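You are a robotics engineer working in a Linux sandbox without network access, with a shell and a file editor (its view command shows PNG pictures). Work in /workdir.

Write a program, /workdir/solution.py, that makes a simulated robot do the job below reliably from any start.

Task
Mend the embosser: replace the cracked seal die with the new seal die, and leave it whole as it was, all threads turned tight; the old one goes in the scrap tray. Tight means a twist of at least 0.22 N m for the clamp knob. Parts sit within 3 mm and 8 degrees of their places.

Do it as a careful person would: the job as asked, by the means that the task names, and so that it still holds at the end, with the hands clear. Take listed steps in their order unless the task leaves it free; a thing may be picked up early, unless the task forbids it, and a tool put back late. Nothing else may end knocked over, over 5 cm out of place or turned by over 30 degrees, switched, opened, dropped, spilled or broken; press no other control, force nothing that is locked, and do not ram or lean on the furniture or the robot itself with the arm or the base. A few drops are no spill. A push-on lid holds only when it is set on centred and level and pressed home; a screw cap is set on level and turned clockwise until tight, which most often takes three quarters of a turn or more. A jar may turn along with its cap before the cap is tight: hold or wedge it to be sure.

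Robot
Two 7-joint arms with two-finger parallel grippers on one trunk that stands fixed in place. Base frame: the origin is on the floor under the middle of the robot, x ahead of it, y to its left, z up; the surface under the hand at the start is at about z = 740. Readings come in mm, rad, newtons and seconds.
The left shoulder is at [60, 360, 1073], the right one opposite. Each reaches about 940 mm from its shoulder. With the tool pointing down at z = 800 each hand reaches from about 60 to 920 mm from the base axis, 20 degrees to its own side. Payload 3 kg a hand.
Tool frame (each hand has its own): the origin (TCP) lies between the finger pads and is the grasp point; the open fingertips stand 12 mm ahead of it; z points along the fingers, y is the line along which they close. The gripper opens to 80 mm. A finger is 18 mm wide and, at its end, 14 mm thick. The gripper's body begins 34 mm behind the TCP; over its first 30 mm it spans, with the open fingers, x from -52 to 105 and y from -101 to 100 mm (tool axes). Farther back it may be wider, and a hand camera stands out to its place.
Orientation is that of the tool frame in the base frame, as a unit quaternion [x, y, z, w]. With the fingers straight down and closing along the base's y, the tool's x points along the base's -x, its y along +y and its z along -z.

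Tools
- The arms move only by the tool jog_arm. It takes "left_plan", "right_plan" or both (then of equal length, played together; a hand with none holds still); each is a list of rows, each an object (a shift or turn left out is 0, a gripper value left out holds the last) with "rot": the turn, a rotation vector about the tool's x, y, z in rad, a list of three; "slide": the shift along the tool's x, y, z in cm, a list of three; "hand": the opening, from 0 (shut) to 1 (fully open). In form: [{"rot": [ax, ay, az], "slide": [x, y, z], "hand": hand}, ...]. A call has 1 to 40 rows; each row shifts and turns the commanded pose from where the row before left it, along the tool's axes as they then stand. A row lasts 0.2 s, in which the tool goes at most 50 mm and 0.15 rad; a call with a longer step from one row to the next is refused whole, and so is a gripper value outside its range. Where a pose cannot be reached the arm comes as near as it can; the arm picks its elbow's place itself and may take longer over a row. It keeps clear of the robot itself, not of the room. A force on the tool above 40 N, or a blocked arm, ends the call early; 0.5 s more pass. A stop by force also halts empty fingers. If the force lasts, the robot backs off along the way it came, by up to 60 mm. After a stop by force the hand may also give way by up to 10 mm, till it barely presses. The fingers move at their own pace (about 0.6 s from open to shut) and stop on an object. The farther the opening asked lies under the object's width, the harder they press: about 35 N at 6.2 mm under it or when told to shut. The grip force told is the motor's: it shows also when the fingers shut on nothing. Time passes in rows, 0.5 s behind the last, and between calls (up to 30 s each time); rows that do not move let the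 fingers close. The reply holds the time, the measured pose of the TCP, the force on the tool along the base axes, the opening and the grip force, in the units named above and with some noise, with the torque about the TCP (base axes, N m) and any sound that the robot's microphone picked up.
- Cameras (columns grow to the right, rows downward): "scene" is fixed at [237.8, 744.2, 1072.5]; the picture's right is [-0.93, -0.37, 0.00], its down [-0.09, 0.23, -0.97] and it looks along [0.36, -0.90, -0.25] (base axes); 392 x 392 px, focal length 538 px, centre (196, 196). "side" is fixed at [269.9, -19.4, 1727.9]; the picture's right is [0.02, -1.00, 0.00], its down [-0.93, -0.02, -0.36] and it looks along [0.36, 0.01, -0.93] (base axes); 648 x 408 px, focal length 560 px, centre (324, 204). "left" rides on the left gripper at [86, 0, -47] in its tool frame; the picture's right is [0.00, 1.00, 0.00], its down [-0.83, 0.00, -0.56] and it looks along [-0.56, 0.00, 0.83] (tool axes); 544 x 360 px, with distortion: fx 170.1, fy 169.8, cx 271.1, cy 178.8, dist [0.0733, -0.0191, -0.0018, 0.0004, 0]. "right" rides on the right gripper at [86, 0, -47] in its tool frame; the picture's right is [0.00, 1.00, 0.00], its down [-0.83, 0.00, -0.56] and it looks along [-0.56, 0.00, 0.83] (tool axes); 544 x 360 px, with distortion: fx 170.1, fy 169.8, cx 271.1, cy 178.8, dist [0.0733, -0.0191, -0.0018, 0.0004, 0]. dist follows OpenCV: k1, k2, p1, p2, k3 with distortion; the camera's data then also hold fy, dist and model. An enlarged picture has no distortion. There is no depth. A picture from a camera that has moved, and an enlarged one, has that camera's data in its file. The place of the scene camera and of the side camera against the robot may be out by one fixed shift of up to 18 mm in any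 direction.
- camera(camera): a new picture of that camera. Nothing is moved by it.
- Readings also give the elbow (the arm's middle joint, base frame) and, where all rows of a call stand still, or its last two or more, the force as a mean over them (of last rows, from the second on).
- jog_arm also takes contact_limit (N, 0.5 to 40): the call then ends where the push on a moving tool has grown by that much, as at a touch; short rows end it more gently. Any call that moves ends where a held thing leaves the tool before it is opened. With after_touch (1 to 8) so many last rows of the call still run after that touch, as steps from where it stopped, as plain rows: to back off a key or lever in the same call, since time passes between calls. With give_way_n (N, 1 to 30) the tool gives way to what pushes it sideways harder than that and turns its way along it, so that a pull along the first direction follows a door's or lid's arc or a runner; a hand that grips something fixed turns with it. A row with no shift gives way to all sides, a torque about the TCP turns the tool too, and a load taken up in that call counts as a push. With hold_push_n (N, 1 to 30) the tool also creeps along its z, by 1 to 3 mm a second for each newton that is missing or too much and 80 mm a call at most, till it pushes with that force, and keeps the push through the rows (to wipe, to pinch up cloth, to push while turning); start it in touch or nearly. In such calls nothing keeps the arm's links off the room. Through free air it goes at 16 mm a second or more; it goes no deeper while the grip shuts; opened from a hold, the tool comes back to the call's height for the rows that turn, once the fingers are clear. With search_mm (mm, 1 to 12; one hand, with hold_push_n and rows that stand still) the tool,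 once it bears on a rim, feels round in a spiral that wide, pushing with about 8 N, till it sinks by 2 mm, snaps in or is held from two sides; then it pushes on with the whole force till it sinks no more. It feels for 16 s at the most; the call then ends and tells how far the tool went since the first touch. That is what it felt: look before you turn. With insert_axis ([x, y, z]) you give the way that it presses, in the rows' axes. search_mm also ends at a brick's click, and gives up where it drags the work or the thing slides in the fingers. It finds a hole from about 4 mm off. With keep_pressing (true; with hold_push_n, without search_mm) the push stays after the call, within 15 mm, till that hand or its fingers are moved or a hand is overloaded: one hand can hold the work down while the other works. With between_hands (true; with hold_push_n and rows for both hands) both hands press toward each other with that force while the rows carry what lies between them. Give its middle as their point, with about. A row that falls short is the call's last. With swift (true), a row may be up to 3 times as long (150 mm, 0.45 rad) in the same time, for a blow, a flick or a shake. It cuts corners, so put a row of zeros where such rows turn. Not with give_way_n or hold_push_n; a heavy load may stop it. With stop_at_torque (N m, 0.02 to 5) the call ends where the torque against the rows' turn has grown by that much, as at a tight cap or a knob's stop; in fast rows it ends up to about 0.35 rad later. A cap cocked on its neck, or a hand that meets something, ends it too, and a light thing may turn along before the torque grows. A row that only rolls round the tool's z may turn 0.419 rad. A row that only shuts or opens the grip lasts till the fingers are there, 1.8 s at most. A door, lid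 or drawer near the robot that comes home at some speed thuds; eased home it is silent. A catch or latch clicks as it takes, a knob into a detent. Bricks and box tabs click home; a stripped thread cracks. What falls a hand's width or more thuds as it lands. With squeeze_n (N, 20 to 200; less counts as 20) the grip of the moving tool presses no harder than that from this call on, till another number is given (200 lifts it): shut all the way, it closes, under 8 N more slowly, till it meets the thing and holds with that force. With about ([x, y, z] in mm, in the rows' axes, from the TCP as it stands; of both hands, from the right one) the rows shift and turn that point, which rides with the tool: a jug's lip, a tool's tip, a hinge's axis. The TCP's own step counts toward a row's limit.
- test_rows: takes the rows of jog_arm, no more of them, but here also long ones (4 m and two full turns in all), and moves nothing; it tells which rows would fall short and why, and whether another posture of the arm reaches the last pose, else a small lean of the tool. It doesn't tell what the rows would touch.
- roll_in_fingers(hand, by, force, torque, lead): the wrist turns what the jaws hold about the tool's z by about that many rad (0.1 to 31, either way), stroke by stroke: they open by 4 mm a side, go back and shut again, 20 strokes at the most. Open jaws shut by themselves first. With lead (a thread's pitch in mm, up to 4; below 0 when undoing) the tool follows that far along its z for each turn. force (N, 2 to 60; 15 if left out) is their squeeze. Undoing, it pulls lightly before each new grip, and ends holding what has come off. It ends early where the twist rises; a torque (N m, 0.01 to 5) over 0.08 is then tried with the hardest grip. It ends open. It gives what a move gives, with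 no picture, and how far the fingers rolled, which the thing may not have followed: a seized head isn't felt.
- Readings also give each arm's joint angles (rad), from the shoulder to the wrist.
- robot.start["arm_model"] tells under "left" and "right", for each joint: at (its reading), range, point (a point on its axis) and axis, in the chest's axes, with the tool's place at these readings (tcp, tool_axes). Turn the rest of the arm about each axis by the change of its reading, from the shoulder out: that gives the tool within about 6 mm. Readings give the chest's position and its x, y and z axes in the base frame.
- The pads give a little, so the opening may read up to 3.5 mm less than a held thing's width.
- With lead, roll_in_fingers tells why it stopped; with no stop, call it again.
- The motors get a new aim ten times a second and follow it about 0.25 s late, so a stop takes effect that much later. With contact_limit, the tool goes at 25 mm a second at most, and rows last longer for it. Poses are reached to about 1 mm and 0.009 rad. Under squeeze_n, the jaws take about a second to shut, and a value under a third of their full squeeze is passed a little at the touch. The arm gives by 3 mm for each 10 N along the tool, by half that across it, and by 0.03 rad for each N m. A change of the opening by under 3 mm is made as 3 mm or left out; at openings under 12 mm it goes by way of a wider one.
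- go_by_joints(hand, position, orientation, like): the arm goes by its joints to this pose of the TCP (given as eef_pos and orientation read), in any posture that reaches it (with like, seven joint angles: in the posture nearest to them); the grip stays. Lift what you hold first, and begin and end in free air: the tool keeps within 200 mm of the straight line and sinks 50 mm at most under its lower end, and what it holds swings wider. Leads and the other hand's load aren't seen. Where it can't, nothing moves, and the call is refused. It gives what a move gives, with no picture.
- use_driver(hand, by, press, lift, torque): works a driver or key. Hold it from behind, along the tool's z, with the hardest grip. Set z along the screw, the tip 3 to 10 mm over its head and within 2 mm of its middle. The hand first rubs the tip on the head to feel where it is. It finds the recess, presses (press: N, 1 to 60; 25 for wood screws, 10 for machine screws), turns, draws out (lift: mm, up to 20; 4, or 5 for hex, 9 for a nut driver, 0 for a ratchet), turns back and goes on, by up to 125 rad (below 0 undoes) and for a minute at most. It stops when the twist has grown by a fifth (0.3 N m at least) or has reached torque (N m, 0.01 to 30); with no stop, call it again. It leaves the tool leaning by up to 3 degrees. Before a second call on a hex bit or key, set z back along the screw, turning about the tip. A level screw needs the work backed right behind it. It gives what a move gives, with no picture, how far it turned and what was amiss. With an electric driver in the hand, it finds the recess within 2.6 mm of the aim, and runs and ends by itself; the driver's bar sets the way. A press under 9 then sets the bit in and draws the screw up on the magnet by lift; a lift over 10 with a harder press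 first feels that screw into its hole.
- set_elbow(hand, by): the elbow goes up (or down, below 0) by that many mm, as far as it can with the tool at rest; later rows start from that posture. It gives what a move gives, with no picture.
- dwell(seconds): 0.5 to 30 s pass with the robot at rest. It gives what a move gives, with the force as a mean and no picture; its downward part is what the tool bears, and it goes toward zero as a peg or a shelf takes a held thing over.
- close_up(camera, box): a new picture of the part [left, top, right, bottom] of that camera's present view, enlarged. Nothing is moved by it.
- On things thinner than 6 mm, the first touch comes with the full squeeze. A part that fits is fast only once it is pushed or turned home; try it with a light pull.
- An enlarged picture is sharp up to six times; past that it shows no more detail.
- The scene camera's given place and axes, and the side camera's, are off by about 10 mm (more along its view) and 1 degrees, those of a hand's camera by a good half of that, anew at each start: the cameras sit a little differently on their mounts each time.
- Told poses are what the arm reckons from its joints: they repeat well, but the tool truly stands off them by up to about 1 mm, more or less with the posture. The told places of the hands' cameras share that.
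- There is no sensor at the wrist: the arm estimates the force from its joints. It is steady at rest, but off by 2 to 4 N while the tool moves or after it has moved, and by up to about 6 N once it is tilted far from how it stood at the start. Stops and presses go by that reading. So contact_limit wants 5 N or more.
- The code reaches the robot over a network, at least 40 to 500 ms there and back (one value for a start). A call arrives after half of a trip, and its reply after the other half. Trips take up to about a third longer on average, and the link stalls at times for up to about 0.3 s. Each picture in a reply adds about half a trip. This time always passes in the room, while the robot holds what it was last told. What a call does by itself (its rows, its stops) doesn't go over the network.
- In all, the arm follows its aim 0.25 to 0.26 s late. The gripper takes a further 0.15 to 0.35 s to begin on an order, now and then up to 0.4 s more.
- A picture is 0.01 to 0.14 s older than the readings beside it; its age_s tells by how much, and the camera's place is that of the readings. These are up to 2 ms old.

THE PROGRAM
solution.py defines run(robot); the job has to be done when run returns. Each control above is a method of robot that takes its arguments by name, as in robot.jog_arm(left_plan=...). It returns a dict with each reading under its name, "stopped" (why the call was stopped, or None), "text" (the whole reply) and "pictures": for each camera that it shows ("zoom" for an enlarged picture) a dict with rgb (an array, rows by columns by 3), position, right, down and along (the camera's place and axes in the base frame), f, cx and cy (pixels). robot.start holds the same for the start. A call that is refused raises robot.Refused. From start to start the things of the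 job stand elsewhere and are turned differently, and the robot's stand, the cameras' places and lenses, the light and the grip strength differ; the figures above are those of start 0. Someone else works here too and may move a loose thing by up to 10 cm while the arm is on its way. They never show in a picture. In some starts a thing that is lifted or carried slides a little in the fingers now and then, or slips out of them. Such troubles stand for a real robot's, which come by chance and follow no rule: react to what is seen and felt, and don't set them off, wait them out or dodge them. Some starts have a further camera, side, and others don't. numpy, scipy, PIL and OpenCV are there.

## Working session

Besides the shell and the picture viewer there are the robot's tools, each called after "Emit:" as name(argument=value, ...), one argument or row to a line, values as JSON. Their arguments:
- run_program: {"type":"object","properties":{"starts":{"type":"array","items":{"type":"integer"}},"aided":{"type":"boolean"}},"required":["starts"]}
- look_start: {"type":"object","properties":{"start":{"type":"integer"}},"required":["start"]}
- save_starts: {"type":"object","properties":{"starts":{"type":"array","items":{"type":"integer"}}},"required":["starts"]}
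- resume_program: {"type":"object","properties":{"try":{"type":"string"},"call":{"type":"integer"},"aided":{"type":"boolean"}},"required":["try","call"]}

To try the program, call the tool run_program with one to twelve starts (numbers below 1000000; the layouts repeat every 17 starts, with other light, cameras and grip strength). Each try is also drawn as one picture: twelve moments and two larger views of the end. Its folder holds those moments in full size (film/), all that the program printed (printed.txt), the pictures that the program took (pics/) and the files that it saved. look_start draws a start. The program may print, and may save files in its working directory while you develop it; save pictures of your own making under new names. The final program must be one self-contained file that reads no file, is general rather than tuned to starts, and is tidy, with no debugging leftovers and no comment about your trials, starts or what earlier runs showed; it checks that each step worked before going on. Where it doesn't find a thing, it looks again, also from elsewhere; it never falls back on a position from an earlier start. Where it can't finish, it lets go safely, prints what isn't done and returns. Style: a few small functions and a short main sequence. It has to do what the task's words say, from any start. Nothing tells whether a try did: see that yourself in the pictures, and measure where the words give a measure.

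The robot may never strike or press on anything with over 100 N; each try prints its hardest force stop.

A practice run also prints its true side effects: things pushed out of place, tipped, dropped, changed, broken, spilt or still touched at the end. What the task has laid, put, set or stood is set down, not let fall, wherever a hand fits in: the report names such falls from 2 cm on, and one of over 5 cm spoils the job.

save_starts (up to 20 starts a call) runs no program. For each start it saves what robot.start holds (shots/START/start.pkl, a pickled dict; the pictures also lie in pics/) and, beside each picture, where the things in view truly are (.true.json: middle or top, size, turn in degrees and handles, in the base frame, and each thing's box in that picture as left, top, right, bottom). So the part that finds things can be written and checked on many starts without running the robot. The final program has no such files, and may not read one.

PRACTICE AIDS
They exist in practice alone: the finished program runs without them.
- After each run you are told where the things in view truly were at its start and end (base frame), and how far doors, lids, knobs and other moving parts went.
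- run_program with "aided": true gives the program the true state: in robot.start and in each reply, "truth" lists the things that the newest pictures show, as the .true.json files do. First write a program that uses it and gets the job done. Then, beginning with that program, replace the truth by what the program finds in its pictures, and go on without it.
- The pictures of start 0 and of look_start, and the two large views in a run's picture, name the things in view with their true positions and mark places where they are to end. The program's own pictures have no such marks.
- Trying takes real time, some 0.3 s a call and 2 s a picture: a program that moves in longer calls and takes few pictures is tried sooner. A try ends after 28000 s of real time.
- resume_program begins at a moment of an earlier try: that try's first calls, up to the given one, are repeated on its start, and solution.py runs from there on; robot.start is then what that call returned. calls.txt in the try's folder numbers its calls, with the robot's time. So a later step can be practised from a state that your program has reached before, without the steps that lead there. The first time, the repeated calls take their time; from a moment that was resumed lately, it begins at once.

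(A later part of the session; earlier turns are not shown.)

```bash
cd /workdir && cat dev/build.sh && wc -l dev/a_geom.py dev/b_vision.py dev/c_move.py dev/d_task.py && cat dev/d_task.py
```

```text
cd /workdir; cat dev/a_geom.py dev/b_vision.py dev/c_move.py dev/d_task.py > dev/clean.py
if [ "$1" = clean ]; then cp dev/clean.py solution.py; else cat dev/clean.py dev/z_dev.py $1 > solution.py; fi
python3 -m py_compile solution.py; date
  198 dev/a_geom.py
  202 dev/b_vision.py
  247 dev/c_move.py
  546 dev/d_task.py
 1193 total


# ---------------------------------------------------------------- finding

FLAT = [6, 6, 0.01, 1e-4, 1e-4, 0.3]
NEARBY = [2, 2, 2, 0.02, 0.02, 0.1]
ANY_WAY = [8, 8, 8, 0.2, 0.2, 0.3]
LOOKOUTS = [(600, 100, 0), (540, 220, 0.3), (640, 250, -1.2), (600, -80, 0.6)]


def could_lie(cell, points, others):
    """Whether a thing with these points would be amid bare table, and neither in the air nor inside another."""
    row, column = np.maximum((middle(points) - MAP[0, 0])[:2] // 10 - 5, 0).astype(int)
    return (cell.bare[row:row + 11, column:column + 11].sum() > 45
            and hovering(points, others) < 12 and hovering(middle(points)[None], others) > 0)


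def spot(cell, view, name, near=(620, 0), within=480, least=0.7):
    """Recognise a thing in a wide view and note its rough pose: its likely poses, none if it is not there."""
    fallen, others = name in cell.fallen, [] if name == "base" else cell.solids(without=name)
    attitudes = [attitude for _, attitude in (RESTS[name] if fallen else [UPRIGHT])]
    yaws = turns(5 if name == "knob" and not fallen else 12 if "die" in name else 24)
    rests = [frame(yaw=yaw) @ standing(name, attitude, TABLE_Z + z)
             for attitude, yaw, z in product(attitudes, yaws, (0, 22, 42, 64, 92) if fallen else (0,))]

    def allowed(pose):
        if not 300 < pose[0, 3] < 960 or norm(pose[:2, 3] - near) > within:
            return False
        return not fallen or could_lie(cell, apply(pose, RIMS[name]), others)

    tray = placed(SHAPES["tray"], cell.loose["tray"]) if "tray" in cell.known(without=name) else []
    found = recognise(view, cell.assembly() if name == "base" else SHAPES[name], rests, allowed, others + tray)
    if not found or found[0][0] < least:
        return []
    pose = found[0][1]
    if name == "base":
        cell.base = pose
    else:
        cell.loose[name] = pose
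    centre, size = middle(cell.points(name)), np.ptp(cell.points(name), axis=0)
    cell.bare |= (abs(MAP - centre) < size / 2 + (0 if fallen else 25))[..., :2].all(2)
    here = [guess for _, guess in found if norm(apply(guess, middle(RIMS[name])) - centre) < 40]
    return [guess for attitude in attitudes for guess in [g for g in here if g[2, :3] @ attitude[2, :3] > 0.99][:7]]


def survey(cell, names):
    """Look with both hands' cameras from where they stand, and search for what they do not show."""
    missing = set(names)
    for hand in SIDE:
        cell.hand = hand
        view = cell.look()
        missing -= {name for name in names if name in missing and spot(cell, view, name)}
    for name in sorted(missing):
        search(cell, name)


def search(cell, name):
    """Look over the table from one place after another till the thing is seen clearly, or else at all."""
    hands = [cell.hand] if cell.held else sorted(SIDE, key=lambda hand: hand != cell.hand)
    for least, hand, (x, y, yaw) in product((0.8, 0.7), hands, LOOKOUTS):
        use(cell, hand)
        cell.rise(280)
        cell.move(frame(x, y * SIDE[hand], TABLE_Z + 290, yaw * SIDE[hand], 0.15) @ DOWN)
        if spot(cell, cell.look(), name, least=least):
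            return
    raise Failure(f"the {name} could not be found")


def use(cell, hand):
    """Make this the working hand, with its elbow up and the other hand out of its way."""
    cell.hand = "left" if hand == "right" else "right"
    if abs(cell.tool()[1, 3]) < 450:
        cell.stand_back()
    cell.hand, cell.base = hand, cell.bases.get(hand, cell.base)
    if cell.cramp() > 0.9:
        cell.call("set_elbow", hand=hand, by=300)
    if cell.cramp() > 1.3:
        cell.stand_back()


def visit(cell, target, yaw, aside=60):
    """Go to a clear pose, turned about like this, that holds the camera over the target or that far short of it."""
    points, boxes, options = cell.obstacles(), gripper(80), []
    for turn, height, back, way in product(turns(12), (100, 140, 180), (30, 60, 90, 120), (0, 50, 100, 150)):
        cost = abs(wrap(turn)) * 1.5 + height / 60 + abs(back - aside) / 25 + way / 20 + cell.whim()
        home = shoulder(cell.hand)[:2] - target[:2]
        pose = frame(*(target[:2] + way * home / norm(home)), target[2] + height, yaw + turn) @ frame(86 - back) @ DOWN
        options.append((cost + strain(cell.hand, pose), pose))
    for cost, pose in sorted(options, key=lambda option: option[0]):
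        if cost < np.inf and gap(pose, boxes, points) > (60 if cell.held or cell.fallen else 25):
            return cell.travel(pose)
    raise Mishap("there is no place to look from")


def calibrate(cell):
    """See the embosser from several sides, to learn both its pose and how this hand's camera sits."""
    views, side, rough = [], -SIDE[cell.hand], cell.base
    for yaw, aside in ((-1.0 * side, 30), (0, 90), (1.4 * side, 60), (2.9 * side, 120)):
        visit(cell, cell.base[:3, 3] + [0, 0, 60], yaw, aside)
        if not views:
            wide = cell.look()
            if not cell.bases and spot(cell, wide, "base", rough[:2, 3], 80) and not cell.setbacks:
                cell.base = frame(*cell.base[:3, 3], heading(rough))
        views.append(cell.look(apply(cell.base, corners_of(cell.assembly()))))
    for shift in [(0, 0), *disc(14, corners=6)]:
        seen, base = fit(views, cell.assembly(), frame(*shift) @ cell.base, [8, 8, 0.01, 1e-4, 1e-4, 0.1],
                         (30, 27, 24, 20, 16, 14, 12, 10, 8, 6, 4, 2, 1.5, 1.5), cell.mounts[cell.hand])
        if seen > 0.6:
            break
    else:
        cell.mounts[cell.hand][:] = 0
        raise Mishap("the embosser's outline does not fit the pictures")
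    cell.base = cell.bases[cell.hand] = base
    for name in ("new die", "tray"):
        if name in cell.loose and name not in cell.fallen:
            spot(cell, wide, name, cell.loose[name][:2, 3], 50)


def work_with(cell, hand):
    use(cell, hand)
    if hand not in cell.bases:
        calibrate(cell)


def measure(cell, name, yaws=(0,)):
    """Fit a loose thing in an enlarged view from where the hand stands; False if it is not where it was."""
    pose = cell.loose[name]
    load = placed(SHAPES[cell.held.name], cell.tool() @ cell.held.inside) if cell.held else []
    guesses = [pose @ frame(yaw=yaw) for yaw in yaws]
    seen, found = best_fit([cell.look(cell.points(name), load)], SHAPES[name], guesses, FLAT)
    if seen > 0.45:
        cell.loose[name] = found
    return seen > 0.45


def examine(cell, name, guesses):
    """Find out from three sides how a fallen thing lies; False if none of the guesses fits."""
    points, others, views = cell.points(name), cell.solids(without=name), []
    for yaw in (-2.1, 0, 2.1) if cell.wound() < 0 else (2.1, 0, -2.1):
        visit(cell, middle(points), heading(cell.tool()) - cell.wound() + yaw, 120)
        views.append(cell.look(points, others))
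    fits = [fit(views, SHAPES[name], guess, ANY_WAY, (12, 9, 7, 5, 4, 3, 2, 1.5, 1.2)) for guess in guesses]
    scores = [seen - 0.03 * min(abs(hovering(apply(pose, RIMS[name]), others)), 5) for seen, pose in fits]
    if max(scores) < 0.52:
        return False
    pose = fits[np.argmax(scores)][1]
    if name in MARKS:
        flipped = pose @ frame(z=2 * GRIPS[name][0].centre[2], roll=np.pi)
        pose = max((pose, flipped), key=lambda guess: marked(views, name, guess))
    cell.loose[name] = pose
    cell.fallen.discard(name)
    return True


def locate(cell, name):
    """Measure a loose thing from right above it, following it if it has been moved."""
    for attempt in range(4):
        before = cell.points(name)
        if name in RESTS and (attempt > 1 or lean(cell.loose[name]) > 0.1 or before[:, 2].min() > TABLE_Z + 8):
            cell.fallen.add(name)
        fallen = name in cell.fallen
        awkward = {hand: abs(norm((middle(before) - shoulder(hand))[:2]) - 600) for hand in SIDE}
        if fallen and not cell.held and awkward[cell.hand] > 190:
            work_with(cell, min(SIDE, key=awkward.get))
        visit(cell, np.r_[middle(before)[:2], before[:, 2].max() + 50 * fallen], heading(cell.tool()))
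        guesses = spot(cell, cell.look(), name, middle(before)[:2], 400 if fallen else 200)
        if guesses and attempt % 2 == 0 and norm(middle(cell.points(name)) - middle(before)) > 40:
            continue
        yaws = turns(8) if "die" in name else (-0.15, 0, 0.15)
        if guesses and (examine(cell, name, guesses) if fallen else measure(cell, name, yaws)):
            return
        if fallen or not guesses:
            hand = cell.hand
            with suppress(Failure if attempt < 2 else ()):
                search(cell, name)
            use(cell, hand)
    raise Mishap(f"the {name} could not be measured")


def inspect_load(cell):
    """Measure how the held thing now sits in the fingers; a shift to the side takes a clear fit to be believed."""
    name, pose = cell.held.name, cell.tool() @ cell.held.inside
    guesses = [raised(pose, z) @ frame(yaw=yaw)
               for z, yaw in product((0, -3.5, 3.5, -7, -10.5), (0, -0.15, 0.15) if "die" in name else (0,))]
    seen, found = best_fit([cell.look(apply(pose, RIMS[name]))], SHAPES[name], guesses, [2, 2, 2, 0.015, 0.015, 0.1])
    if seen > (0.5 if norm((found - pose)[:2, 3]) < 2.8 else 0.9):
        cell.held = cell.held._replace(inside=inv(cell.tool()) @ found)


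def seated(cell, name):
    """Look whether a part of the embosser sits in its place."""
    pose = cell.pose(name)
    guesses = [pose @ frame(z=z, yaw=yaw) for z, yaw in product((0, 5), (0, -0.26, 0.26) if name == "knob" else (0,))]
    seen, found = best_fit([cell.look(cell.points(name), cell.solids(without=name))], SHAPES[name], guesses, NEARBY)
    distance, angle = apart(pose, found)
    return seen > 0.45 and (distance < 5 if name == "knob" else distance < 3 and angle < 0.14)


def on_stud(cell, name):
    """Whether this is the knob and it stands on its stud, either way up."""
    return name == "knob" and norm(middle(cell.points(name)) - middle(apply(cell.base @ HOME[name], RIMS[name]))) < 12


def in_tray(cell, name):
    """Look whether the thing lies in the tray."""
    for thing in (name, "tray"):
        if thing in cell.fallen or not measure(cell, thing):
            locate(cell, thing)
    inside = apply(inv(cell.loose["tray"]), cell.points(name))
    return (abs(inside[:, :2]) < RIMS["tray"][:, :2].max(0)).all() and inside[:, 2].min() < 9


# ---------------------------------------------------------------- planning

LAST_RESORT = 100


@cache
def grasps(name):
    """(cost, grip, tool pose in the thing's frame) for all slants at which the open gripper clears the thing."""
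    found = []
    for rank, grip in enumerate(GRIPS[name]):
        for yaw, tilt in product(grip.yaws, turns(48)):
            grasp = frame(*grip.centre, roll=grip.roll) @ frame(yaw=yaw, tilt=tilt) @ frame(z=grip.back) @ DOWN
            if gap(grasp, gripper(grip.width + 10), RIMS[name]) > 0.5:
                found.append((2 * rank + (1.5 * abs(wrap(2 * yaw)) if "die" in name else 0), grip, grasp))
    return found


def pinches(name, pose):
    """Like grasps, but round the thing's middle however it lies: the last resort where it is hemmed in."""
    points, found = apply(pose, RIMS[name]), []
    for yaw, tilt, roll, clear in product(turns(24), (0, -0.26, 0.26, -0.52, 0.52), (0, -0.26, 0.26), (1.5, 8.5)):
        tool = frame(*middle(points), yaw, tilt, roll) @ DOWN
        tool = tool @ frame(z=max(0, points[:, 2].min() + clear - bottom(tool, gripper(55)[:2])) / tool[2, 2])
        x, y, z = apply(inv(tool), points).T
        width, between_pads = 2 * abs(y).max(), np.ptp(y * (abs(x) < 12) * (z < 9))
        if width < min(60, between_pads + 14) and gap(tool, gripper(width + 10), points) > 0.5:
            found.append((LAST_RESORT + clear + 30 * abs(roll), Grip(width), inv(pose) @ tool))
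    return found


def effort(hand, pose, grip, points, floor):
    """The cost of having the fingers at this pose, over this floor: the arm's strain and the want of room."""
    boxes = gripper(grip.width + 10)
    if pose[2, 2] > -0.55 or bottom(pose, boxes) < floor + 1 or strain(hand, pose) == np.inf:
        return np.inf
    points = points[points[:, 2] > bottom(pose, boxes) + 2]
    room = gap(pose, boxes, points)
    if room < 3 or gap(pose, gripper(grip.width - 6)[:4], points) < 2:
        return np.inf
    return strain(hand, pose) + max(0, 25 - room) / 4


def plan(cell, name, where, hands, least):
    """The cheapest (hand, grip, tool pose on the thing, goal) that takes the thing there for less than least."""
    points = cell.obstacles(without=name)
    if cell.held:
        picks = [(0, cell.hand, cell.held.grip, inv(cell.held.inside))]
    else:
        pose, floor = cell.pose(name), cell.points(name)[:, 2].min()
        picks = [(cost + effort(hand, pose @ grasp, grip, points, floor) + 0.5 * (hand != cell.hand) + cell.whim()
                  + LAST_RESORT * cell.balked(hand, pose @ grasp), hand, grip, grasp)
                 for hand, (cost, grip, grasp) in product(hands, grasps(name) + pinches(name, pose))]
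        if on_stud(cell, name):
            picks = [pick for pick in picks if abs(pick[3][2, 2]) > 0.99]
    if where == "embosser" or name in cell.fitted:
        picks = [pick for pick in picks if pick[2] is GRIPS[name][0] and lean(pick[3]) > np.pi - 0.08]
    goals = [(cost, goal, apply(goal, RIMS[name])[:, 2].min())
             for cost, goal in sorted(targets(cell, name, where), key=lambda goal: goal[0])]
    best = None
    for pick_cost, hand, grip, grasp in sorted(picks, key=lambda pick: pick[0]):
        for goal_cost, goal, floor in goals:
            if pick_cost + goal_cost >= least:
                break
            cost = (pick_cost + goal_cost + effort(hand, goal @ grasp, grip, points, floor)
                    + LAST_RESORT / 2 * cell.balked(hand, goal @ grasp))
            if cost < least:
                least, best = cost, (hand, grip, grasp, goal)
    return best


def resting_places(cell, name):
    """Roomy places on the table, with costs that favour those within both hands' easy reach, and standing upright."""
    points, places = cell.obstacles(without=name)[::2, :2], []
    now = cell.tool() @ cell.held.inside if cell.held else cell.pose(name)
    roomy, nearest = (75, 440) if lean(now) < 0.5 else (180, 500)
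    for place in MAP[::3, ::3][cell.bare[::3, ::3]]:
        reach = np.array([norm((place - shoulder(hand))[:2]) for hand in SIDE])
        room = norm(points - place[:2], axis=1).min() - RIMS[name][:, 0].max()
        if room > 35 and place[0] > 420 and reach.min() > nearest and reach.max() < 900:
            cost = (norm((place - now[:3, 3])[:2]) / 200 + max(0, roomy - room) / 10 + cell.whim()
                    + np.maximum(0, abs(reach - 630) - 110).sum() / 30)
            places.append((cost, frame(*place[:2])))
    liked, rests = 2 * cell.whim(), []
    for (rank, attitude), tilt, yaw in product(RESTS[name], (0, -0.26, 0.26), turns(8)):
        rest = frame(yaw=heading(cell.base)) @ standing(name, frame(yaw=yaw, tilt=tilt) @ attitude)
        in_vain = rank > 0 and apart(now, rest)[1] < 0.5
        rests.append((30 * rank + 20 * abs(tilt) + abs(wrap(yaw - liked)) + 10 * in_vain, rest))
    return [(cost + extra, place @ rest) for (cost, place), (extra, rest)
            in product(sorted(places, key=lambda place: place[0])[:40], rests)]


def targets(cell, name, where):
    """(cost, pose) for each way in which the thing may end on the table, in the tray or in the embosser."""
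    if where == "table":
        return resting_places(cell, name)
    if where == "tray":
        return [(np.hypot(x, y) / 12, cell.loose["tray"] @ frame(x, y, 4, yaw))
                for x, y, yaw in product((-14, 0, 14), (-24, -12, 0, 12, 24), turns(12))]
    if name == "knob":
        return [(0, cell.base @ HOME[name] @ frame(z=THREAD_LENGTH, yaw=yaw)) for yaw in turns(16)]
    return [(0, cell.base @ HOME[name])]


def route(cell, name, where, hands):
    """Plan to take the thing there in one go or, failing that, to a better place or attitude on the table."""
    for place, limit in ((where, LAST_RESORT), ("table", np.inf)):
        best = plan(cell, name, place, hands, limit)
        if best:
            return place, *best
    raise Mishap(f"the {name} cannot be reached")


# ---------------------------------------------------------------- handling

def seize(cell, name, grip, grasp):
    """Look at the thing once more from just above, go down round it and shut the fingers."""
    cell.grip(grip.width + 11)
    cell.travel(cell.pose(name) @ grasp @ frame(z=-60 if name == "head" else -35))
    if name in cell.loose and not measure(cell, name):
        raise Mishap(f"the {name} has been moved")
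    pose = cell.pose(name)
    cell.move(pose @ grasp @ frame(z=-22), 15)
    if cell.feel(pose @ grasp, 7) > 3:
        raise Mishap(f"the fingers met something over the {name}")
    if on_stud(cell, name):
        unscrew(cell)
        pose = cell.tool() @ inv(grasp)
    cell.grip(0)
    if grip.centre is None:
        grip = Grip(max(cell.opening(), 15))
    if abs(cell.opening() - grip.width) > 4:
        raise Mishap(f"the fingers did not close on the {name}")
    cell.held = Hold(name, grip, inv(cell.tool()) @ pose)
    cell.fitted.discard(name)
    cell.fallen.discard(name)
    cell.loose.pop(name, None)


def roll_up(cell):
    """Stand the head up from its side by leading its dome over its lower edge; False where there is no room."""
    lying, points = cell.loose["head"], cell.obstacles(without="head")
    way, options = -np.sign(lying[2, 1]), []
    edge = frame(y=19 * way)
    poses = [lying @ edge @ frame(roll=way * angle) @ inv(edge) for angle in np.linspace(0, lean(lying), 9)]
    domes = [apply(pose, np.array(DOME_GRIP.centre)) for pose in poses]
    for hand, yaw in product(SIDE, DOME_GRIP.yaws):
        yaw += np.arctan2(lying[1, 0], lying[0, 0])
        tools = [frame(*dome, yaw) @ frame(z=DOME_GRIP.back) @ DOWN for dome in domes]
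        cost = max(effort(hand, tool, DOME_GRIP, points, TABLE_Z) for tool in tools) + (hand != cell.hand)
        options.append((cost, hand, tools))
    cost, hand, tools = min(options, key=lambda option: option[0])
    if cost == np.inf or gap(poses[-1], np.array([[RIMS["head"].min(0), RIMS["head"].max(0)]]), points) < 15:
        return False
    work_with(cell, hand)
    seize(cell, "head", DOME_GRIP, inv(lying) @ tools[0])
    shift = cell.tool() - tools[0]
    for tool, pose in zip(tools[1:], poses[1:]):
        cell.held = cell.held._replace(inside=inv(tool) @ pose)
        cell.move(raised(frame(*shift[:2, 3]) @ tool, 1.5), 4)
    let_go(cell, cell.tool() @ cell.held.inside)
    cell.move(raised(cell.tool(), 60), 15)
    cell.lose("head", cell.pose("head"))
    return True


def pick(cell, name, where):
    """Take the thing up with the hand and the grip that suit where it is to go."""
    located = name in cell.fallen or lean(cell.pose(name)) > 0.1
    if located:
        locate(cell, name)
    if name == "head" and abs(cell.pose(name)[2, 1]) > 0.95 and roll_up(cell):
        locate(cell, name)
    work_with(cell, route(cell, name, where, SIDE)[1])
    if where == "tray":
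        locate(cell, "tray")
    if name in cell.loose and not located:
        locate(cell, name)
    seize(cell, name, *route(cell, name, where, [cell.hand])[2:4])
    lift(cell)


def lift(cell):
    """Draw the held thing straight up till it is free; a knob that holds fast is let go, not forced."""
    name, pose = cell.held.name, cell.tool() @ cell.held.inside
    on_post = name == "head" and norm((pose - cell.base)[:2, 3]) < 10
    goal = raised(cell.tool(), cell.base[2, 3] + 115 - pose[2, 3] if on_post else 20)
    if name != "knob":
        cell.move(goal, 6)
    elif cell.follow(goal, 6, contact_limit=15):
        let_go(cell, pose)
        cell.lose(name, pose)
        raise Mishap("the knob holds fast")


def let_go(cell, pose):
    """Open the fingers from the held thing, which stays at this pose."""
    held, cell.held = cell.held, None
    cell.loose[held.name] = pose
    cell.grip(held.grip.width + 11)


def unscrew(cell):
    """Turn the knob off its stud, squeezing harder if it takes long; the fingers end holding it.

    A loose knob may be caught on the thread's very end, so it is first turned in a little.
    """
    if "knob" in cell.loose:
        cell.call("roll_in_fingers", hand=cell.hand, by=2, lead=THREAD_PITCH, force=15)
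    cell.lose("knob", cell.pose("knob"))
    for force in (30, 30, 30, 30, 45, 60, 60):
        reply = cell.call("roll_in_fingers", hand=cell.hand, by=-31, lead=-THREAD_PITCH, force=force)
        if "come off" in (reply["stopped"] or ""):
            return
        if cell.opening() < 25:
            break
    raise Mishap("the knob did not come off")


def tighten(cell, knob):
    """Centre the open fingers on the knob and turn it down till the wrist feels the torque."""
    grip, drawn_in = GRIPS["knob"][0], 0.0
    cell.move(frame(*apply(knob, np.array(grip.centre)) + [0, 0, grip.back], heading(cell.tool())) @ DOWN, 3)
    for _ in range(4):
        reply = cell.call("roll_in_fingers", hand=cell.hand, by=31, lead=THREAD_PITCH, force=15, torque=TIGHT_TORQUE)
        drawn_in += reply["fingers rolled"] / (2 * np.pi) * THREAD_PITCH
        if "rose to the torque" in (reply["stopped"] or ""):
            if drawn_in < THREAD_LENGTH - 1.5:
                raise Mishap("the knob jammed before it was down")
            return
    raise Mishap("the knob did not get tight")


def sink(cell, name, goal):
    """Lower the held part into its fit, feeling for the opening where it lands on a rim."""
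    for _ in range(4):
        if cell.feel(raised(cell.tool(), goal[2, 3] - 3 - cell.tool()[2, 3]), 5) < 5.5:
            return
        felt = cell.jog([{}] * 5, hold_push_n={"head": 2, "knob": 5}.get(name, 8), search_mm=3)["stopped"]
        round_stud = name == "knob" and "held from two sides" in (felt or "")
        if cell.tool()[2, 3] - goal[2, 3] < (6 if round_stud else 2.5):
            return
    raise Mishap(f"the {name} did not go into its place")


def set_down(cell, name, place, grasp, goal):
    """Carry the held thing over its goal, see how it hangs, lower it till it bears and let go."""
    rim = {"head": 64, "knob": 7}.get(name, 6) if place == "embosser" else 24 if place == "tray" else 0
    cell.travel(raised(goal @ grasp, rim + 20))
    if place == "tray":
        before = cell.loose["tray"]
        if not measure(cell, "tray") or apart(before, cell.loose["tray"])[0] > 6:
            locate(cell, "tray")
            raise Mishap("the tray has been moved")
    inspect_load(cell)
    tool = goal @ inv(cell.held.inside)
    cell.move(raised(tool, rim + 6), 8)
    if place == "embosser":
        sink(cell, name, tool)
    elif cell.feel(raised(tool, -0.5), 6) > 6:
        cell.bare &= norm(MAP[..., :2] - goal[:2, 3], axis=2) > 25
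        raise Mishap(f"the {name} met something on the way down")
    let_go(cell, frame(*(cell.tool() @ cell.held.inside - goal)[:2, 3]) @ goal)


def put(cell, name, where):
    """Set the held thing down and look at it; True if it is now where it was meant to go."""
    place, _, _, grasp, goal = route(cell, name, where, [cell.hand])
    set_down(cell, name, place, grasp, goal)
    if place == "embosser":
        pose = cell.loose.pop(name)
        cell.fitted.add(name)
        if name == "knob":
            tighten(cell, pose)
    cell.move(raised(cell.tool(), 60), 15)
    if lean(goal) > 0.1 or lean(cell.tool()) < np.pi - 0.5:
        cell.lose(name, cell.pose(name))
        if place == "table":
            return False
    if not {"embosser": seated, "tray": in_tray, "table": measure}[place](cell, name):
        cell.lose(name, cell.pose(name))
        raise Mishap(f"the {name} is not where it was put")
    return place == where


def bring(cell, name, where):
    """Take a part to the table, the tray or its place in the embosser, by way of the table where need be."""
    troubled = False
    for attempt in range(TRIES):
        cell.setbacks = attempt
        try:
            if troubled and not cell.held:
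                cell.grip(max(cell.opening(), GRIPS[name][0].width + 11))
                cell.rise(160)
                if where == "tray" and attempt > 3 and name in cell.loose and in_tray(cell, name):
                    return
            regrip = cell.held and attempt % 2 == 0
            if not cell.held:
                pick(cell, name, where)
            troubled = False
            if put(cell, name, "table" if regrip else where) and (where == "table" or not regrip):
                return
        except Mishap as mishap:
            print("Trying again:", mishap)
            troubled = True
    raise Failure(f"the {name} could not be brought to the {where}")


def withdraw(cell):
    """Set down what is still held and take the hand clear."""
    with suppress(Mishap, Failure):
        if cell.held:
            put(cell, cell.held.name, "table")
    with suppress(Mishap):
        if cell.held:
            cell.feel(raised(cell.tool(), TABLE_Z + 13 - cell.tool()[2, 3]), 6)
            let_go(cell, cell.tool() @ cell.held.inside)
        cell.stand_back()


STEPS = [("knob", "table"), ("head", "table"), ("old die", "tray"),
         ("new die", "embosser"), ("head", "embosser"), ("knob", "embosser")]


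def run(robot):
    cell, steps = Cell(robot), list(STEPS)
    try:
        survey(cell, ["base", "tray", "new die"])
        while steps:
            bring(cell, *steps[0])
            steps.pop(0)
        print("The embosser is mended.")
    except (Mishap, Failure) as trouble:
        print(f"Stopped: {trouble}. Not done:", ", ".join(f"{name} to the {where}" for name, where in steps))
    withdraw(cell)
```

```bash
cd /workdir && cat dev/a_geom.py dev/c_move.py
```

```text
"""Mend the embosser: knob off, head off, cracked die to the tray, new die in, head on, knob tight.

Things are found with the hand cameras by fitting their outlines. Lengths are in mm, angles in rad,
and poses are 4 x 4 matrices in the base frame.
"""
from collections import namedtuple
from contextlib import suppress
from functools import cache
from itertools import product

import cv2
import numpy as np
from numpy.linalg import inv, norm
from scipy.ndimage import map_coordinates
from scipy.spatial import ConvexHull
from scipy.spatial.transform import Rotation

TABLE_Z = 740.0
SIDE = {"left": 1, "right": -1}
DOWN = np.diag([-1.0, 1.0, -1.0, 1.0])
QUARTER = np.pi / 2
THREAD_PITCH, THREAD_LENGTH, TIGHT_TORQUE = 1.25, 7.0, 0.35
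TRIES = 20


class Mishap(Exception):
    """A step did not work; it may be tried again."""


class Failure(Exception):
    """A step cannot be done."""


# ---------------------------------------------------------------- poses

def rigid(shift, turn):
    pose = np.eye(4)
    pose[:3, :3], pose[:3, 3] = turn.as_matrix(), shift
    return pose


def frame(x=0.0, y=0.0, z=0.0, yaw=0.0, tilt=0.0, roll=0.0):
    return rigid([x, y, z], Rotation.from_euler("ZYX", [yaw, tilt, roll]))


def screw(six):
    return rigid(six[:3], Rotation.from_rotvec(six[3:]))


def apply(pose, points):
    return points @ pose[:3, :3].T + pose[:3, 3]


def raised(pose, by):
    pose = pose.copy()
    pose[2, 3] += by
    return pose


def wrap(angle):
    return (angle + np.pi) % (2 * np.pi) - np.pi


def heading(pose):
    return np.arctan2(-pose[0, 1], pose[1, 1])


def lean(pose):
    """The angle between the pose's z axis and straight up."""
    return np.arccos(np.clip(pose[2, 2], -1, 1))


def apart(a, b):
    """Distance and angle between two poses."""
    return norm(a[:3, 3] - b[:3, 3]), Rotation.from_matrix(a[:3, :3].T @ b[:3, :3]).magnitude()


def turns(count):
    return np.arange(count) * 2 * np.pi / count


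# ---------------------------------------------------------------- shapes: lists of (corners of a convex solid, colour)

TABLE, RED, BRASS, BRONZE, BLACK, GREY, STEEL, FACE = range(8)


def disc(radius, x=0.0, y=0.0, corners=24):
    angles = turns(corners) + np.pi / corners
    return np.c_[x + radius * np.cos(angles), y + radius * np.sin(angles)]


def oblong(half_x, half_y, x=0.0, cut=0.0):
    return np.array([[x + i * (half_x - a), j * (half_y - cut + a)] for i, j, a in product((-1, 1), (-1, 1), (0, cut))])


def prism(outline, *heights):
    return np.vstack([np.c_[outline, np.full(len(outline), z)] for z in heights])


def chamfered(outline, height, by):
    inner = outline - by * np.sign(outline - outline.mean(0))
    return np.r_[prism(outline, by, height - by), prism(inner, 0, height)]


def placed(shape, pose):
    return [(apply(pose, corners), colour) for corners, colour in shape]


def corners_of(shape):
    return np.vstack([corners for corners, _ in shape])


def middle(points):
    return (points.min(0) + points.max(0)) / 2


def along(polygon, sides, step):
    """Evenly spaced points on a closed polygon whose sides have these lengths, and the side of each."""
    way = np.r_[0, np.cumsum(sides)]
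    steps = np.arange(step / 2, way[-1], step)
    points = [np.interp(steps, way, np.r_[axis, axis[0]]) for axis in polygon.T]
    return np.array(points).T, np.searchsorted(way, steps) - 1


def rims(shape):
    """Points along the level edges of an upright shape."""
    points = []
    for corners, _ in shape:
        for z in np.unique(corners[:, 2]):
            level = corners[corners[:, 2] == z]
            level = level[ConvexHull(level[:, :2]).vertices]
            points.append(along(level, norm(np.roll(level, -1, 0) - level, axis=1), 8)[0])
    return np.vstack(points)


def hovering(points, solids):
    """How far the lowest of the points is above the table or the solids under it."""
    floor = np.full(len(points), TABLE_Z)
    for corners, _ in solids:
        sides = ConvexHull(corners[:, :2]).equations
        over = (points[:, :2] @ sides[:, :2].T + sides[:, 2] < 0).all(1)
        floor[over] = np.maximum(floor[over], corners[:, 2].max())
    return (points[:, 2] - floor).min()


DIE, DIE_HEIGHT = np.maximum(disc(20.7, corners=48), [-15.8, -np.inf]), 15.2
DOME = np.vstack([prism(disc(17.9 * np.cos(a), -40), 71.8 + 9.2 * np.sin(a)) for a in np.linspace(-1.4, 1.4, 11)])
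# The first solid of each shape is the one that is looked for in a wide view.
SHAPES = {
    "base": [(chamfered(oblong(76.8, 41.4, -2.6, 2.4), 19.6, 2.4), RED),
             (prism(oblong(11.8, 63.7), 0, 3.7), RED),
             (prism(disc(5.3, 0, 54), 6.9), STEEL), (prism(disc(5.3, 0, -54), 6.9), STEEL),
             (prism(disc(28.7, -40), 25.3), STEEL),
             (prism(disc(22.6, 40), 20, 40), RED),
             (prism(oblong(8.05, 8.05, 40), 40, 64, 85.5), STEEL), (prism(disc(4.1, 40), 87, 103), STEEL)],
    "head": [(DOME, BLACK),
             (prism(disc(20.1, -40), 0, 9), BRASS),
             (prism(oblong(24, 13.6), 22.2, 47.1), RED),
             (chamfered(oblong(17.6, 17.6, 40, 1.8), 49.2, 1.8), RED),
             (prism(oblong(8.05, 8.05, 40), 49.3), BLACK),
             (prism(disc(17.6, -40), 17.7, 51), RED)],
    "knob": [(np.vstack([prism(disc(radius, corners=8), z)
                         for radius, z in ((12.3, 6), (18.7, 9.3), (18.7, 22.6), (17.4, 23.8))]), BLACK),
             (prism(disc(12.3, corners=8), 0, 6), BLACK)],
    "old die": [(prism(DIE, 5.2, DIE_HEIGHT), BRONZE), (prism(DIE, 0, 5.2), BRONZE)],
    "new die": [(prism(DIE, 5.2, DIE_HEIGHT - 0.1), BRASS), (prism(DIE, 0, 5.2), BRASS),
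                (prism(DIE, DIE_HEIGHT), FACE)],
    "tray": [(prism(oblong(50.1, 65.1, cut=6.5), 0, 26.6), GREY)],
}
RIMS = {name: rims(shape) for name, shape in SHAPES.items()}
HOME = {"old die": frame(-40, 0, 20), "new die": frame(-40, 0, 20), "head": frame(0, 0, 40),
        "knob": frame(40, 0, 90, np.pi / 8)}

# The ways in which a part can lie, as (quarter turns from upright, attitude).
UPRIGHT, UPSIDE_DOWN = (0, frame()), (2, frame(tilt=np.pi))
ON_EDGE = [(1, frame(tilt=-QUARTER)), (1.2, frame(tilt=QUARTER))]
RESTS = {"old die": [UPRIGHT, *ON_EDGE], "new die": [UPRIGHT, *ON_EDGE, UPSIDE_DOWN],
         "knob": [UPRIGHT, *ON_EDGE, (1.4, frame(tilt=1.0)), UPSIDE_DOWN],
         "head": [UPRIGHT, (1, frame(roll=QUARTER)), (1, frame(roll=-QUARTER))]}
# The seal's ring and the knob's bore, as (their face, radii round its middle, how much darker the darkest must be).
MARKS = {"new die": (frame(z=DIE_HEIGHT), np.linspace(12.3, 16.3, 17), 0.07),
         "knob": (frame(roll=np.pi), np.linspace(2, 10, 17), 0.4)}

# The fingers close on a centre, with the TCP that far back from it. A part's first grip is the one for fitting it.
Grip = namedtuple("Grip", "width centre back yaws roll", defaults=[None, 0, (), 0])
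DIE_GRIPS = [Grip(41, (0, 0, 7.6), 11.4, [yaw for yaw in turns(24) if abs(np.cos(yaw)) > 0.7]),
             Grip(41, (0, 0, 7.6), 13.5, [0, np.pi]), Grip(36.5, (2.5, 0, 7.6), 11.4, [-QUARTER, QUARTER])]
GRIPS = {"old die": DIE_GRIPS, "new die": DIE_GRIPS,
         "knob": [Grip(35, (0, 0, 16), 3, turns(8)), Grip(35, (0, 0, 16), 10.5, turns(8))],
         "head": [Grip(28, (6, 0, 35), 7, [np.pi]), Grip(28, (6, 0, 35), 9, [0]),
                  Grip(25, (4, 0, 34.6), 3, [0, np.pi], QUARTER)]}
DOME_GRIP = Grip(36, (-40, 0, 71.8), 4, [-QUARTER, QUARTER])


def standing(name, attitude, z=TABLE_Z):
    """The pose that has the thing's middle over the origin and its lowest point at this height."""
    points = apply(attitude, RIMS[name])
    return frame(*-middle(points)[:2], z - points[:, 2].min()) @ attitude


# ---------------------------------------------------------------- moving

MAP_X, MAP_Y = np.meshgrid(np.arange(200, 1100, 10.0), np.arange(-700, 700, 10.0), indexing="ij")
MAP = np.dstack([MAP_X, MAP_Y, np.full_like(MAP_X, TABLE_Z)])
WRIST_RANGE, EASY_POSTURE = 2.72, [0, 0, 0, 2.2, 0, 1, 0]
Hold = namedtuple("Hold", "name grip inside")


def tool_pose(readings, hand):
    return rigid(readings[hand + "_eef_pos"], Rotation.from_quat(readings[hand + "_orientation"]))


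def shoulder(hand):
    return np.array([60.0, 360.0 * SIDE[hand], 1073.0])


def twist(hand, pose):
    """How far the last wrist joint would stand from the middle of its range."""
    x, y, _ = pose[:3, 3] - shoulder(hand)
    return wrap(heading(pose) - np.arctan2(y, x) + 0.865 * SIDE[hand])


def strain(hand, pose):
    """0 for an easy pose, more for a slanted one or near the arm's limits, infinite beyond them."""
    back = shoulder(hand) - pose[:3, 3] + 207 * pose[:3, 2]
    depth = back @ pose[:3, 2]
    stretch = np.hypot(depth, norm(back - depth * pose[:3, 2]) - 88)
    slant = np.pi - lean(pose)
    turned = abs(twist(hand, pose)) + slant
    if not 380 < stretch < 714 or turned > WRIST_RANGE:
        return np.inf
    return max(0, stretch - 670) / 12 + max(0, turned - 2.2) * 3 + 6 * slant


def gripper(opening):
    """Boxes (low corner, high corner) round the fingers, body, wrist and camera, in the tool frame."""
    return np.array([[[-10, -opening / 2 - 15, -8], [10, -opening / 2, 12]],
                     [[-10, opening / 2, -8], [10, opening / 2 + 15, 12]],
                     [[-11, -opening / 2 - 27, -34], [11, -opening / 2, -8]],
                     [[-11, opening / 2, -34], [11, opening / 2 + 27, -8]],
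                     [[-22, -103, -60], [22, 103, -34]],
                     [[-31, -105, -108], [31, 105, -60]],
                     [[-53, -18, -108], [108, 18, -42]],
                     [[-45, -105, -165], [45, 105, -108]],
                     [[-110, -110, -330], [110, 110, -165]]])


def bottom(pose, boxes):
    """The height of the lowest corner of the boxes that ride with this pose."""
    return pose[2, 3] + (boxes * pose[2, :3]).min(1).sum(1).min()


def gap(pose, boxes, points):
    """The least distance from the points to the boxes that ride with this pose."""
    local = apply(inv(pose), points[norm(points[:, :2] - (pose[:2, 3] - 170 * pose[:2, 2]), axis=1) < 260])[:, None]
    outside = np.maximum(0, np.maximum(boxes[:, 0] - local, local - boxes[:, 1]))
    return np.sqrt((outside ** 2).sum(2).min(initial=1e4))


def between(start, goal, turn, step):
    """Poses along the straight way, on which the heading changes by this turn."""
    tip = Rotation.from_matrix((inv(start) @ frame(yaw=-turn) @ goal)[:3, :3]).as_rotvec()
    shift = goal[:3, 3] - start[:3, 3]
    count = int(max(norm(shift) / step, (abs(turn) + norm(tip)) / 0.14)) + 1
    return [rigid(start[:3, 3] + t * shift, Rotation.from_rotvec([0, 0, t * turn])
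                  * Rotation.from_matrix(start[:3, :3]) * Rotation.from_rotvec(t * tip))
            for t in np.linspace(0, 1, count + 1)]


class Cell:
    """The robot, with one hand at work at a time, and what it has learnt about the table."""

    def __init__(self, robot):
        self.robot, self.readings = robot, dict(robot.start)
        self.hand, self.held = None, None
        self.mounts = {hand: np.zeros(6) for hand in SIDE}
        self.base, self.bases = None, {}
        self.fitted, self.loose, self.fallen = {"old die", "head", "knob"}, {}, set()
        self.bare = np.zeros(MAP_X.shape, bool)
        self.setbacks, self.chance, self.beyond = 0, np.random.default_rng(0), []

    def call(self, control, **arguments):
        """Use one of the robot's controls, and notice if the held thing is gone after it."""
        try:
            reply = getattr(self.robot, control)(**arguments)
        except self.robot.Refused as refusal:
            raise Mishap(f"the robot refused a call: {refusal}") from refusal
        self.readings.update(reply)
        if self.held and (self.opening() < self.held.grip.width - 7 or "left the tool" in (reply.get("stopped") or "")):
            name, pose, self.held = self.held.name, self.tool() @ self.held.inside, None
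            self.lose(name, raised(pose, -max(0, hovering(apply(pose, RIMS[name]), self.solids()))))
            raise Mishap(f"the {name} slipped out of the fingers")
        return reply

    def jog(self, rows, **options):
        return self.call("jog_arm", **{self.hand + "_plan": rows}, **options)

    def tool(self):
        return tool_pose(self.readings, self.hand)

    def opening(self):
        return self.readings[self.hand + "_opening"]

    def wound(self):
        """The twist of the tool's present pose, counted the way round that the wrist has really gone."""
        joint = SIDE[self.hand] * (self.readings[self.hand + "_joint angles"][6] + np.pi / 4)
        return joint + wrap(twist(self.hand, self.tool()) - joint)

    def cramp(self):
        """How far the upper arm has turned away from its easy posture."""
        return abs(self.readings[self.hand + "_joint angles"][2])

    def whim(self):
        """A random cost after setbacks, so that a failed choice is not simply repeated."""
        return self.chance.random() * min(max(self.setbacks - 1, 0), 3)

    def balked(self, hand, pose):
        """Whether this arm has fallen short of a pose like this one."""
        return any(arm == hand and np.less(apart(goal, pose), (150, 0.3)).all() for arm, goal in self.beyond)

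    def pose(self, name):
        if name == "base":
            return self.base
        return self.base @ HOME[name] if name in self.fitted else self.loose[name]

    def lose(self, name, pose):
        """Note that the thing is somewhere near this pose and may lie any way up."""
        self.loose[name] = pose
        self.fitted.discard(name)
        self.fallen.add(name)

    def points(self, name):
        return apply(self.pose(name), RIMS[name])

    def known(self, without=None):
        names = list(self.loose) + (["base", *sorted(self.fitted)] if self.base is not None else [])
        return [name for name in names if name != without]

    def solids(self, without=None):
        """The solids of the known things but for the tray, which hides and bears little."""
        return [solid for name in self.known(without) if name != "tray"
                for solid in placed(SHAPES[name], self.pose(name))]

    def assembly(self):
        return SHAPES["base"] + [solid for name in sorted(self.fitted) for solid in placed(SHAPES[name], HOME[name])]

    def obstacles(self, without=None):
        """Points on the known things, and on a steep slope that rises over all that was never seen as bare table."""
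        height = np.minimum(21 * cv2.distanceTransform(np.uint8(~self.bare), cv2.DIST_L2, 3), 300)
        slope = (height > 25) & (height < 300)
        return np.vstack([MAP[slope] + height[slope, None] * [0, 0, 1], *map(self.points, self.known(without))])

    def way(self, start, goal, step):
        """Poses along the straight way from about here, turning the way round that the wrist allows."""
        turn, end = wrap(heading(goal) - heading(start)), twist(self.hand, goal)
        if abs(end) < WRIST_RANGE:
            turn -= 2 * np.pi * np.round((self.wound() + turn - end) / (2 * np.pi))
        return between(start, goal, turn, step)

    def follow(self, goal, step, **options):
        """Send the rows of the straight way to the goal; True where a force ended them."""
        path = self.way(self.tool(), goal, step)
        steps = [inv(a) @ b for a, b in zip(path, path[1:])]
        rows = [{"slide": (s[:3, 3] / 10).tolist(), "rot": Rotation.from_matrix(s[:3, :3]).as_rotvec().tolist()}
                for s in steps]
        return any("force" in (self.jog(rows[first:first + 40], **options)["stopped"] or "")
                   for first in range(0, len(rows), 40))

    def move(self, goal, step=40):
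        """Go straight to the goal through free air."""
        for _ in range(2):
            if self.follow(goal, step):
                raise Mishap("the arm met something on its way")
            distance, angle = apart(self.tool(), goal)
            if distance < 6 and angle < 0.08:
                return
            self.call("set_elbow", hand=self.hand, by=300)
        self.beyond.append((self.hand, goal))
        raise Mishap("the arm stopped short of its goal")

    def feel(self, goal, force):
        """Go slowly toward the goal till something is touched: how far above the goal that was."""
        self.follow(goal, 3, contact_limit=force)
        return self.tool()[2, 3] - goal[2, 3]

    def rise(self, height):
        """Go straight up to this height over the table, or as near as the arm comes."""
        if self.tool()[2, 3] < TABLE_Z + height - 5:
            self.follow(raised(self.tool(), TABLE_Z + height - self.tool()[2, 3]), 20)

    def travel(self, goal):
        """Go up, across at the lowest height that clears everything, and down."""
        start, boxes, points = self.tool(), gripper(self.opening()), self.obstacles()
        stops = [goal]
        if self.held:
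            load = apply(self.held.inside, RIMS[self.held.name])
            boxes = np.r_[boxes, [[load.min(0), load.max(0)]]]
        if apart(start, goal)[1] > 0.1 or norm((start - goal)[:2, 3]) > 5:
            for z in np.arange(TABLE_Z + 70, TABLE_Z + 400, 10):
                ends = [raised(pose, max(0, z - pose[2, 3])) for pose in (start, goal)]
                if all(min(bottom(pose, boxes) - TABLE_Z, gap(pose, boxes, points)) > 14
                       for pose in self.way(*ends, 10)):
                    break
            stops = [end for end, own in zip(ends, (start, goal)) if end[2, 3] > own[2, 3] + 1] + stops
        for stop in stops:
            self.move(stop, 25 if self.held else 40)

    def grip(self, opening):
        """Move the fingers, a second time if a force has halted them."""
        rows = [{"hand": min(opening / 80, 1.0)}]
        if "force" in (self.jog(rows)["stopped"] or ""):
            self.jog(rows)

    def stand_back(self):
        """Go to this hand's own side, and unwind the arm there if it is cramped."""
        aside = [560, 500 * SIDE[self.hand], TABLE_Z + 240]
        self.rise(230)
        self.move(frame(*aside) @ DOWN)
        if self.cramp() > 0.9:
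            self.call("go_by_joints", hand=self.hand, position=aside, orientation=[0, 1, 0, 0], like=EASY_POSTURE)

    def look(self, points=None, screen=()):
        """A wide view, whose bare table goes on the map, or an enlarged view of these points."""
        mount = self.mounts[self.hand]
        fingers = [(np.array(list(product(*box.T))), BLACK) for box in gripper(self.opening())[:4]]
        screen = placed(fingers, self.tool()) + list(screen)
        if points is None:
            view = View(self.call("camera", camera=self.hand)["pictures"][self.hand], mount, screen)
            table = cv2.erode(np.uint8(view.colours() == TABLE), np.ones((3, 3)), borderValue=0)
            table[int(0.8 * len(table)):] = 0
            self.bare |= cv2.remap(table, np.float32(view.pixels(MAP)), None, cv2.INTER_NEAREST) > 0
            return view
        wide = self.wide_view()
        pixels = wide.pixels(points)
        half = np.clip((np.ptp(pixels, axis=0) / wide.size).max() * 0.5 + 0.04, 0.12, 0.5) * wide.size
        centre = np.clip(middle(pixels), half, wide.size - half)
        box = np.round(np.r_[centre - half, centre + half]).astype(int).tolist()
        return View(self.call("close_up", camera=self.hand, box=box)["pictures"]["zoom"], mount, screen)

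    def wide_view(self):
        """The geometry of the hand's camera as it now stands, without a new picture."""
        start = self.robot.start
        view = View(start["pictures"][self.hand], self.mounts[self.hand])
        view.told = self.tool() @ inv(tool_pose(start, self.hand)) @ view.told
        return view
```

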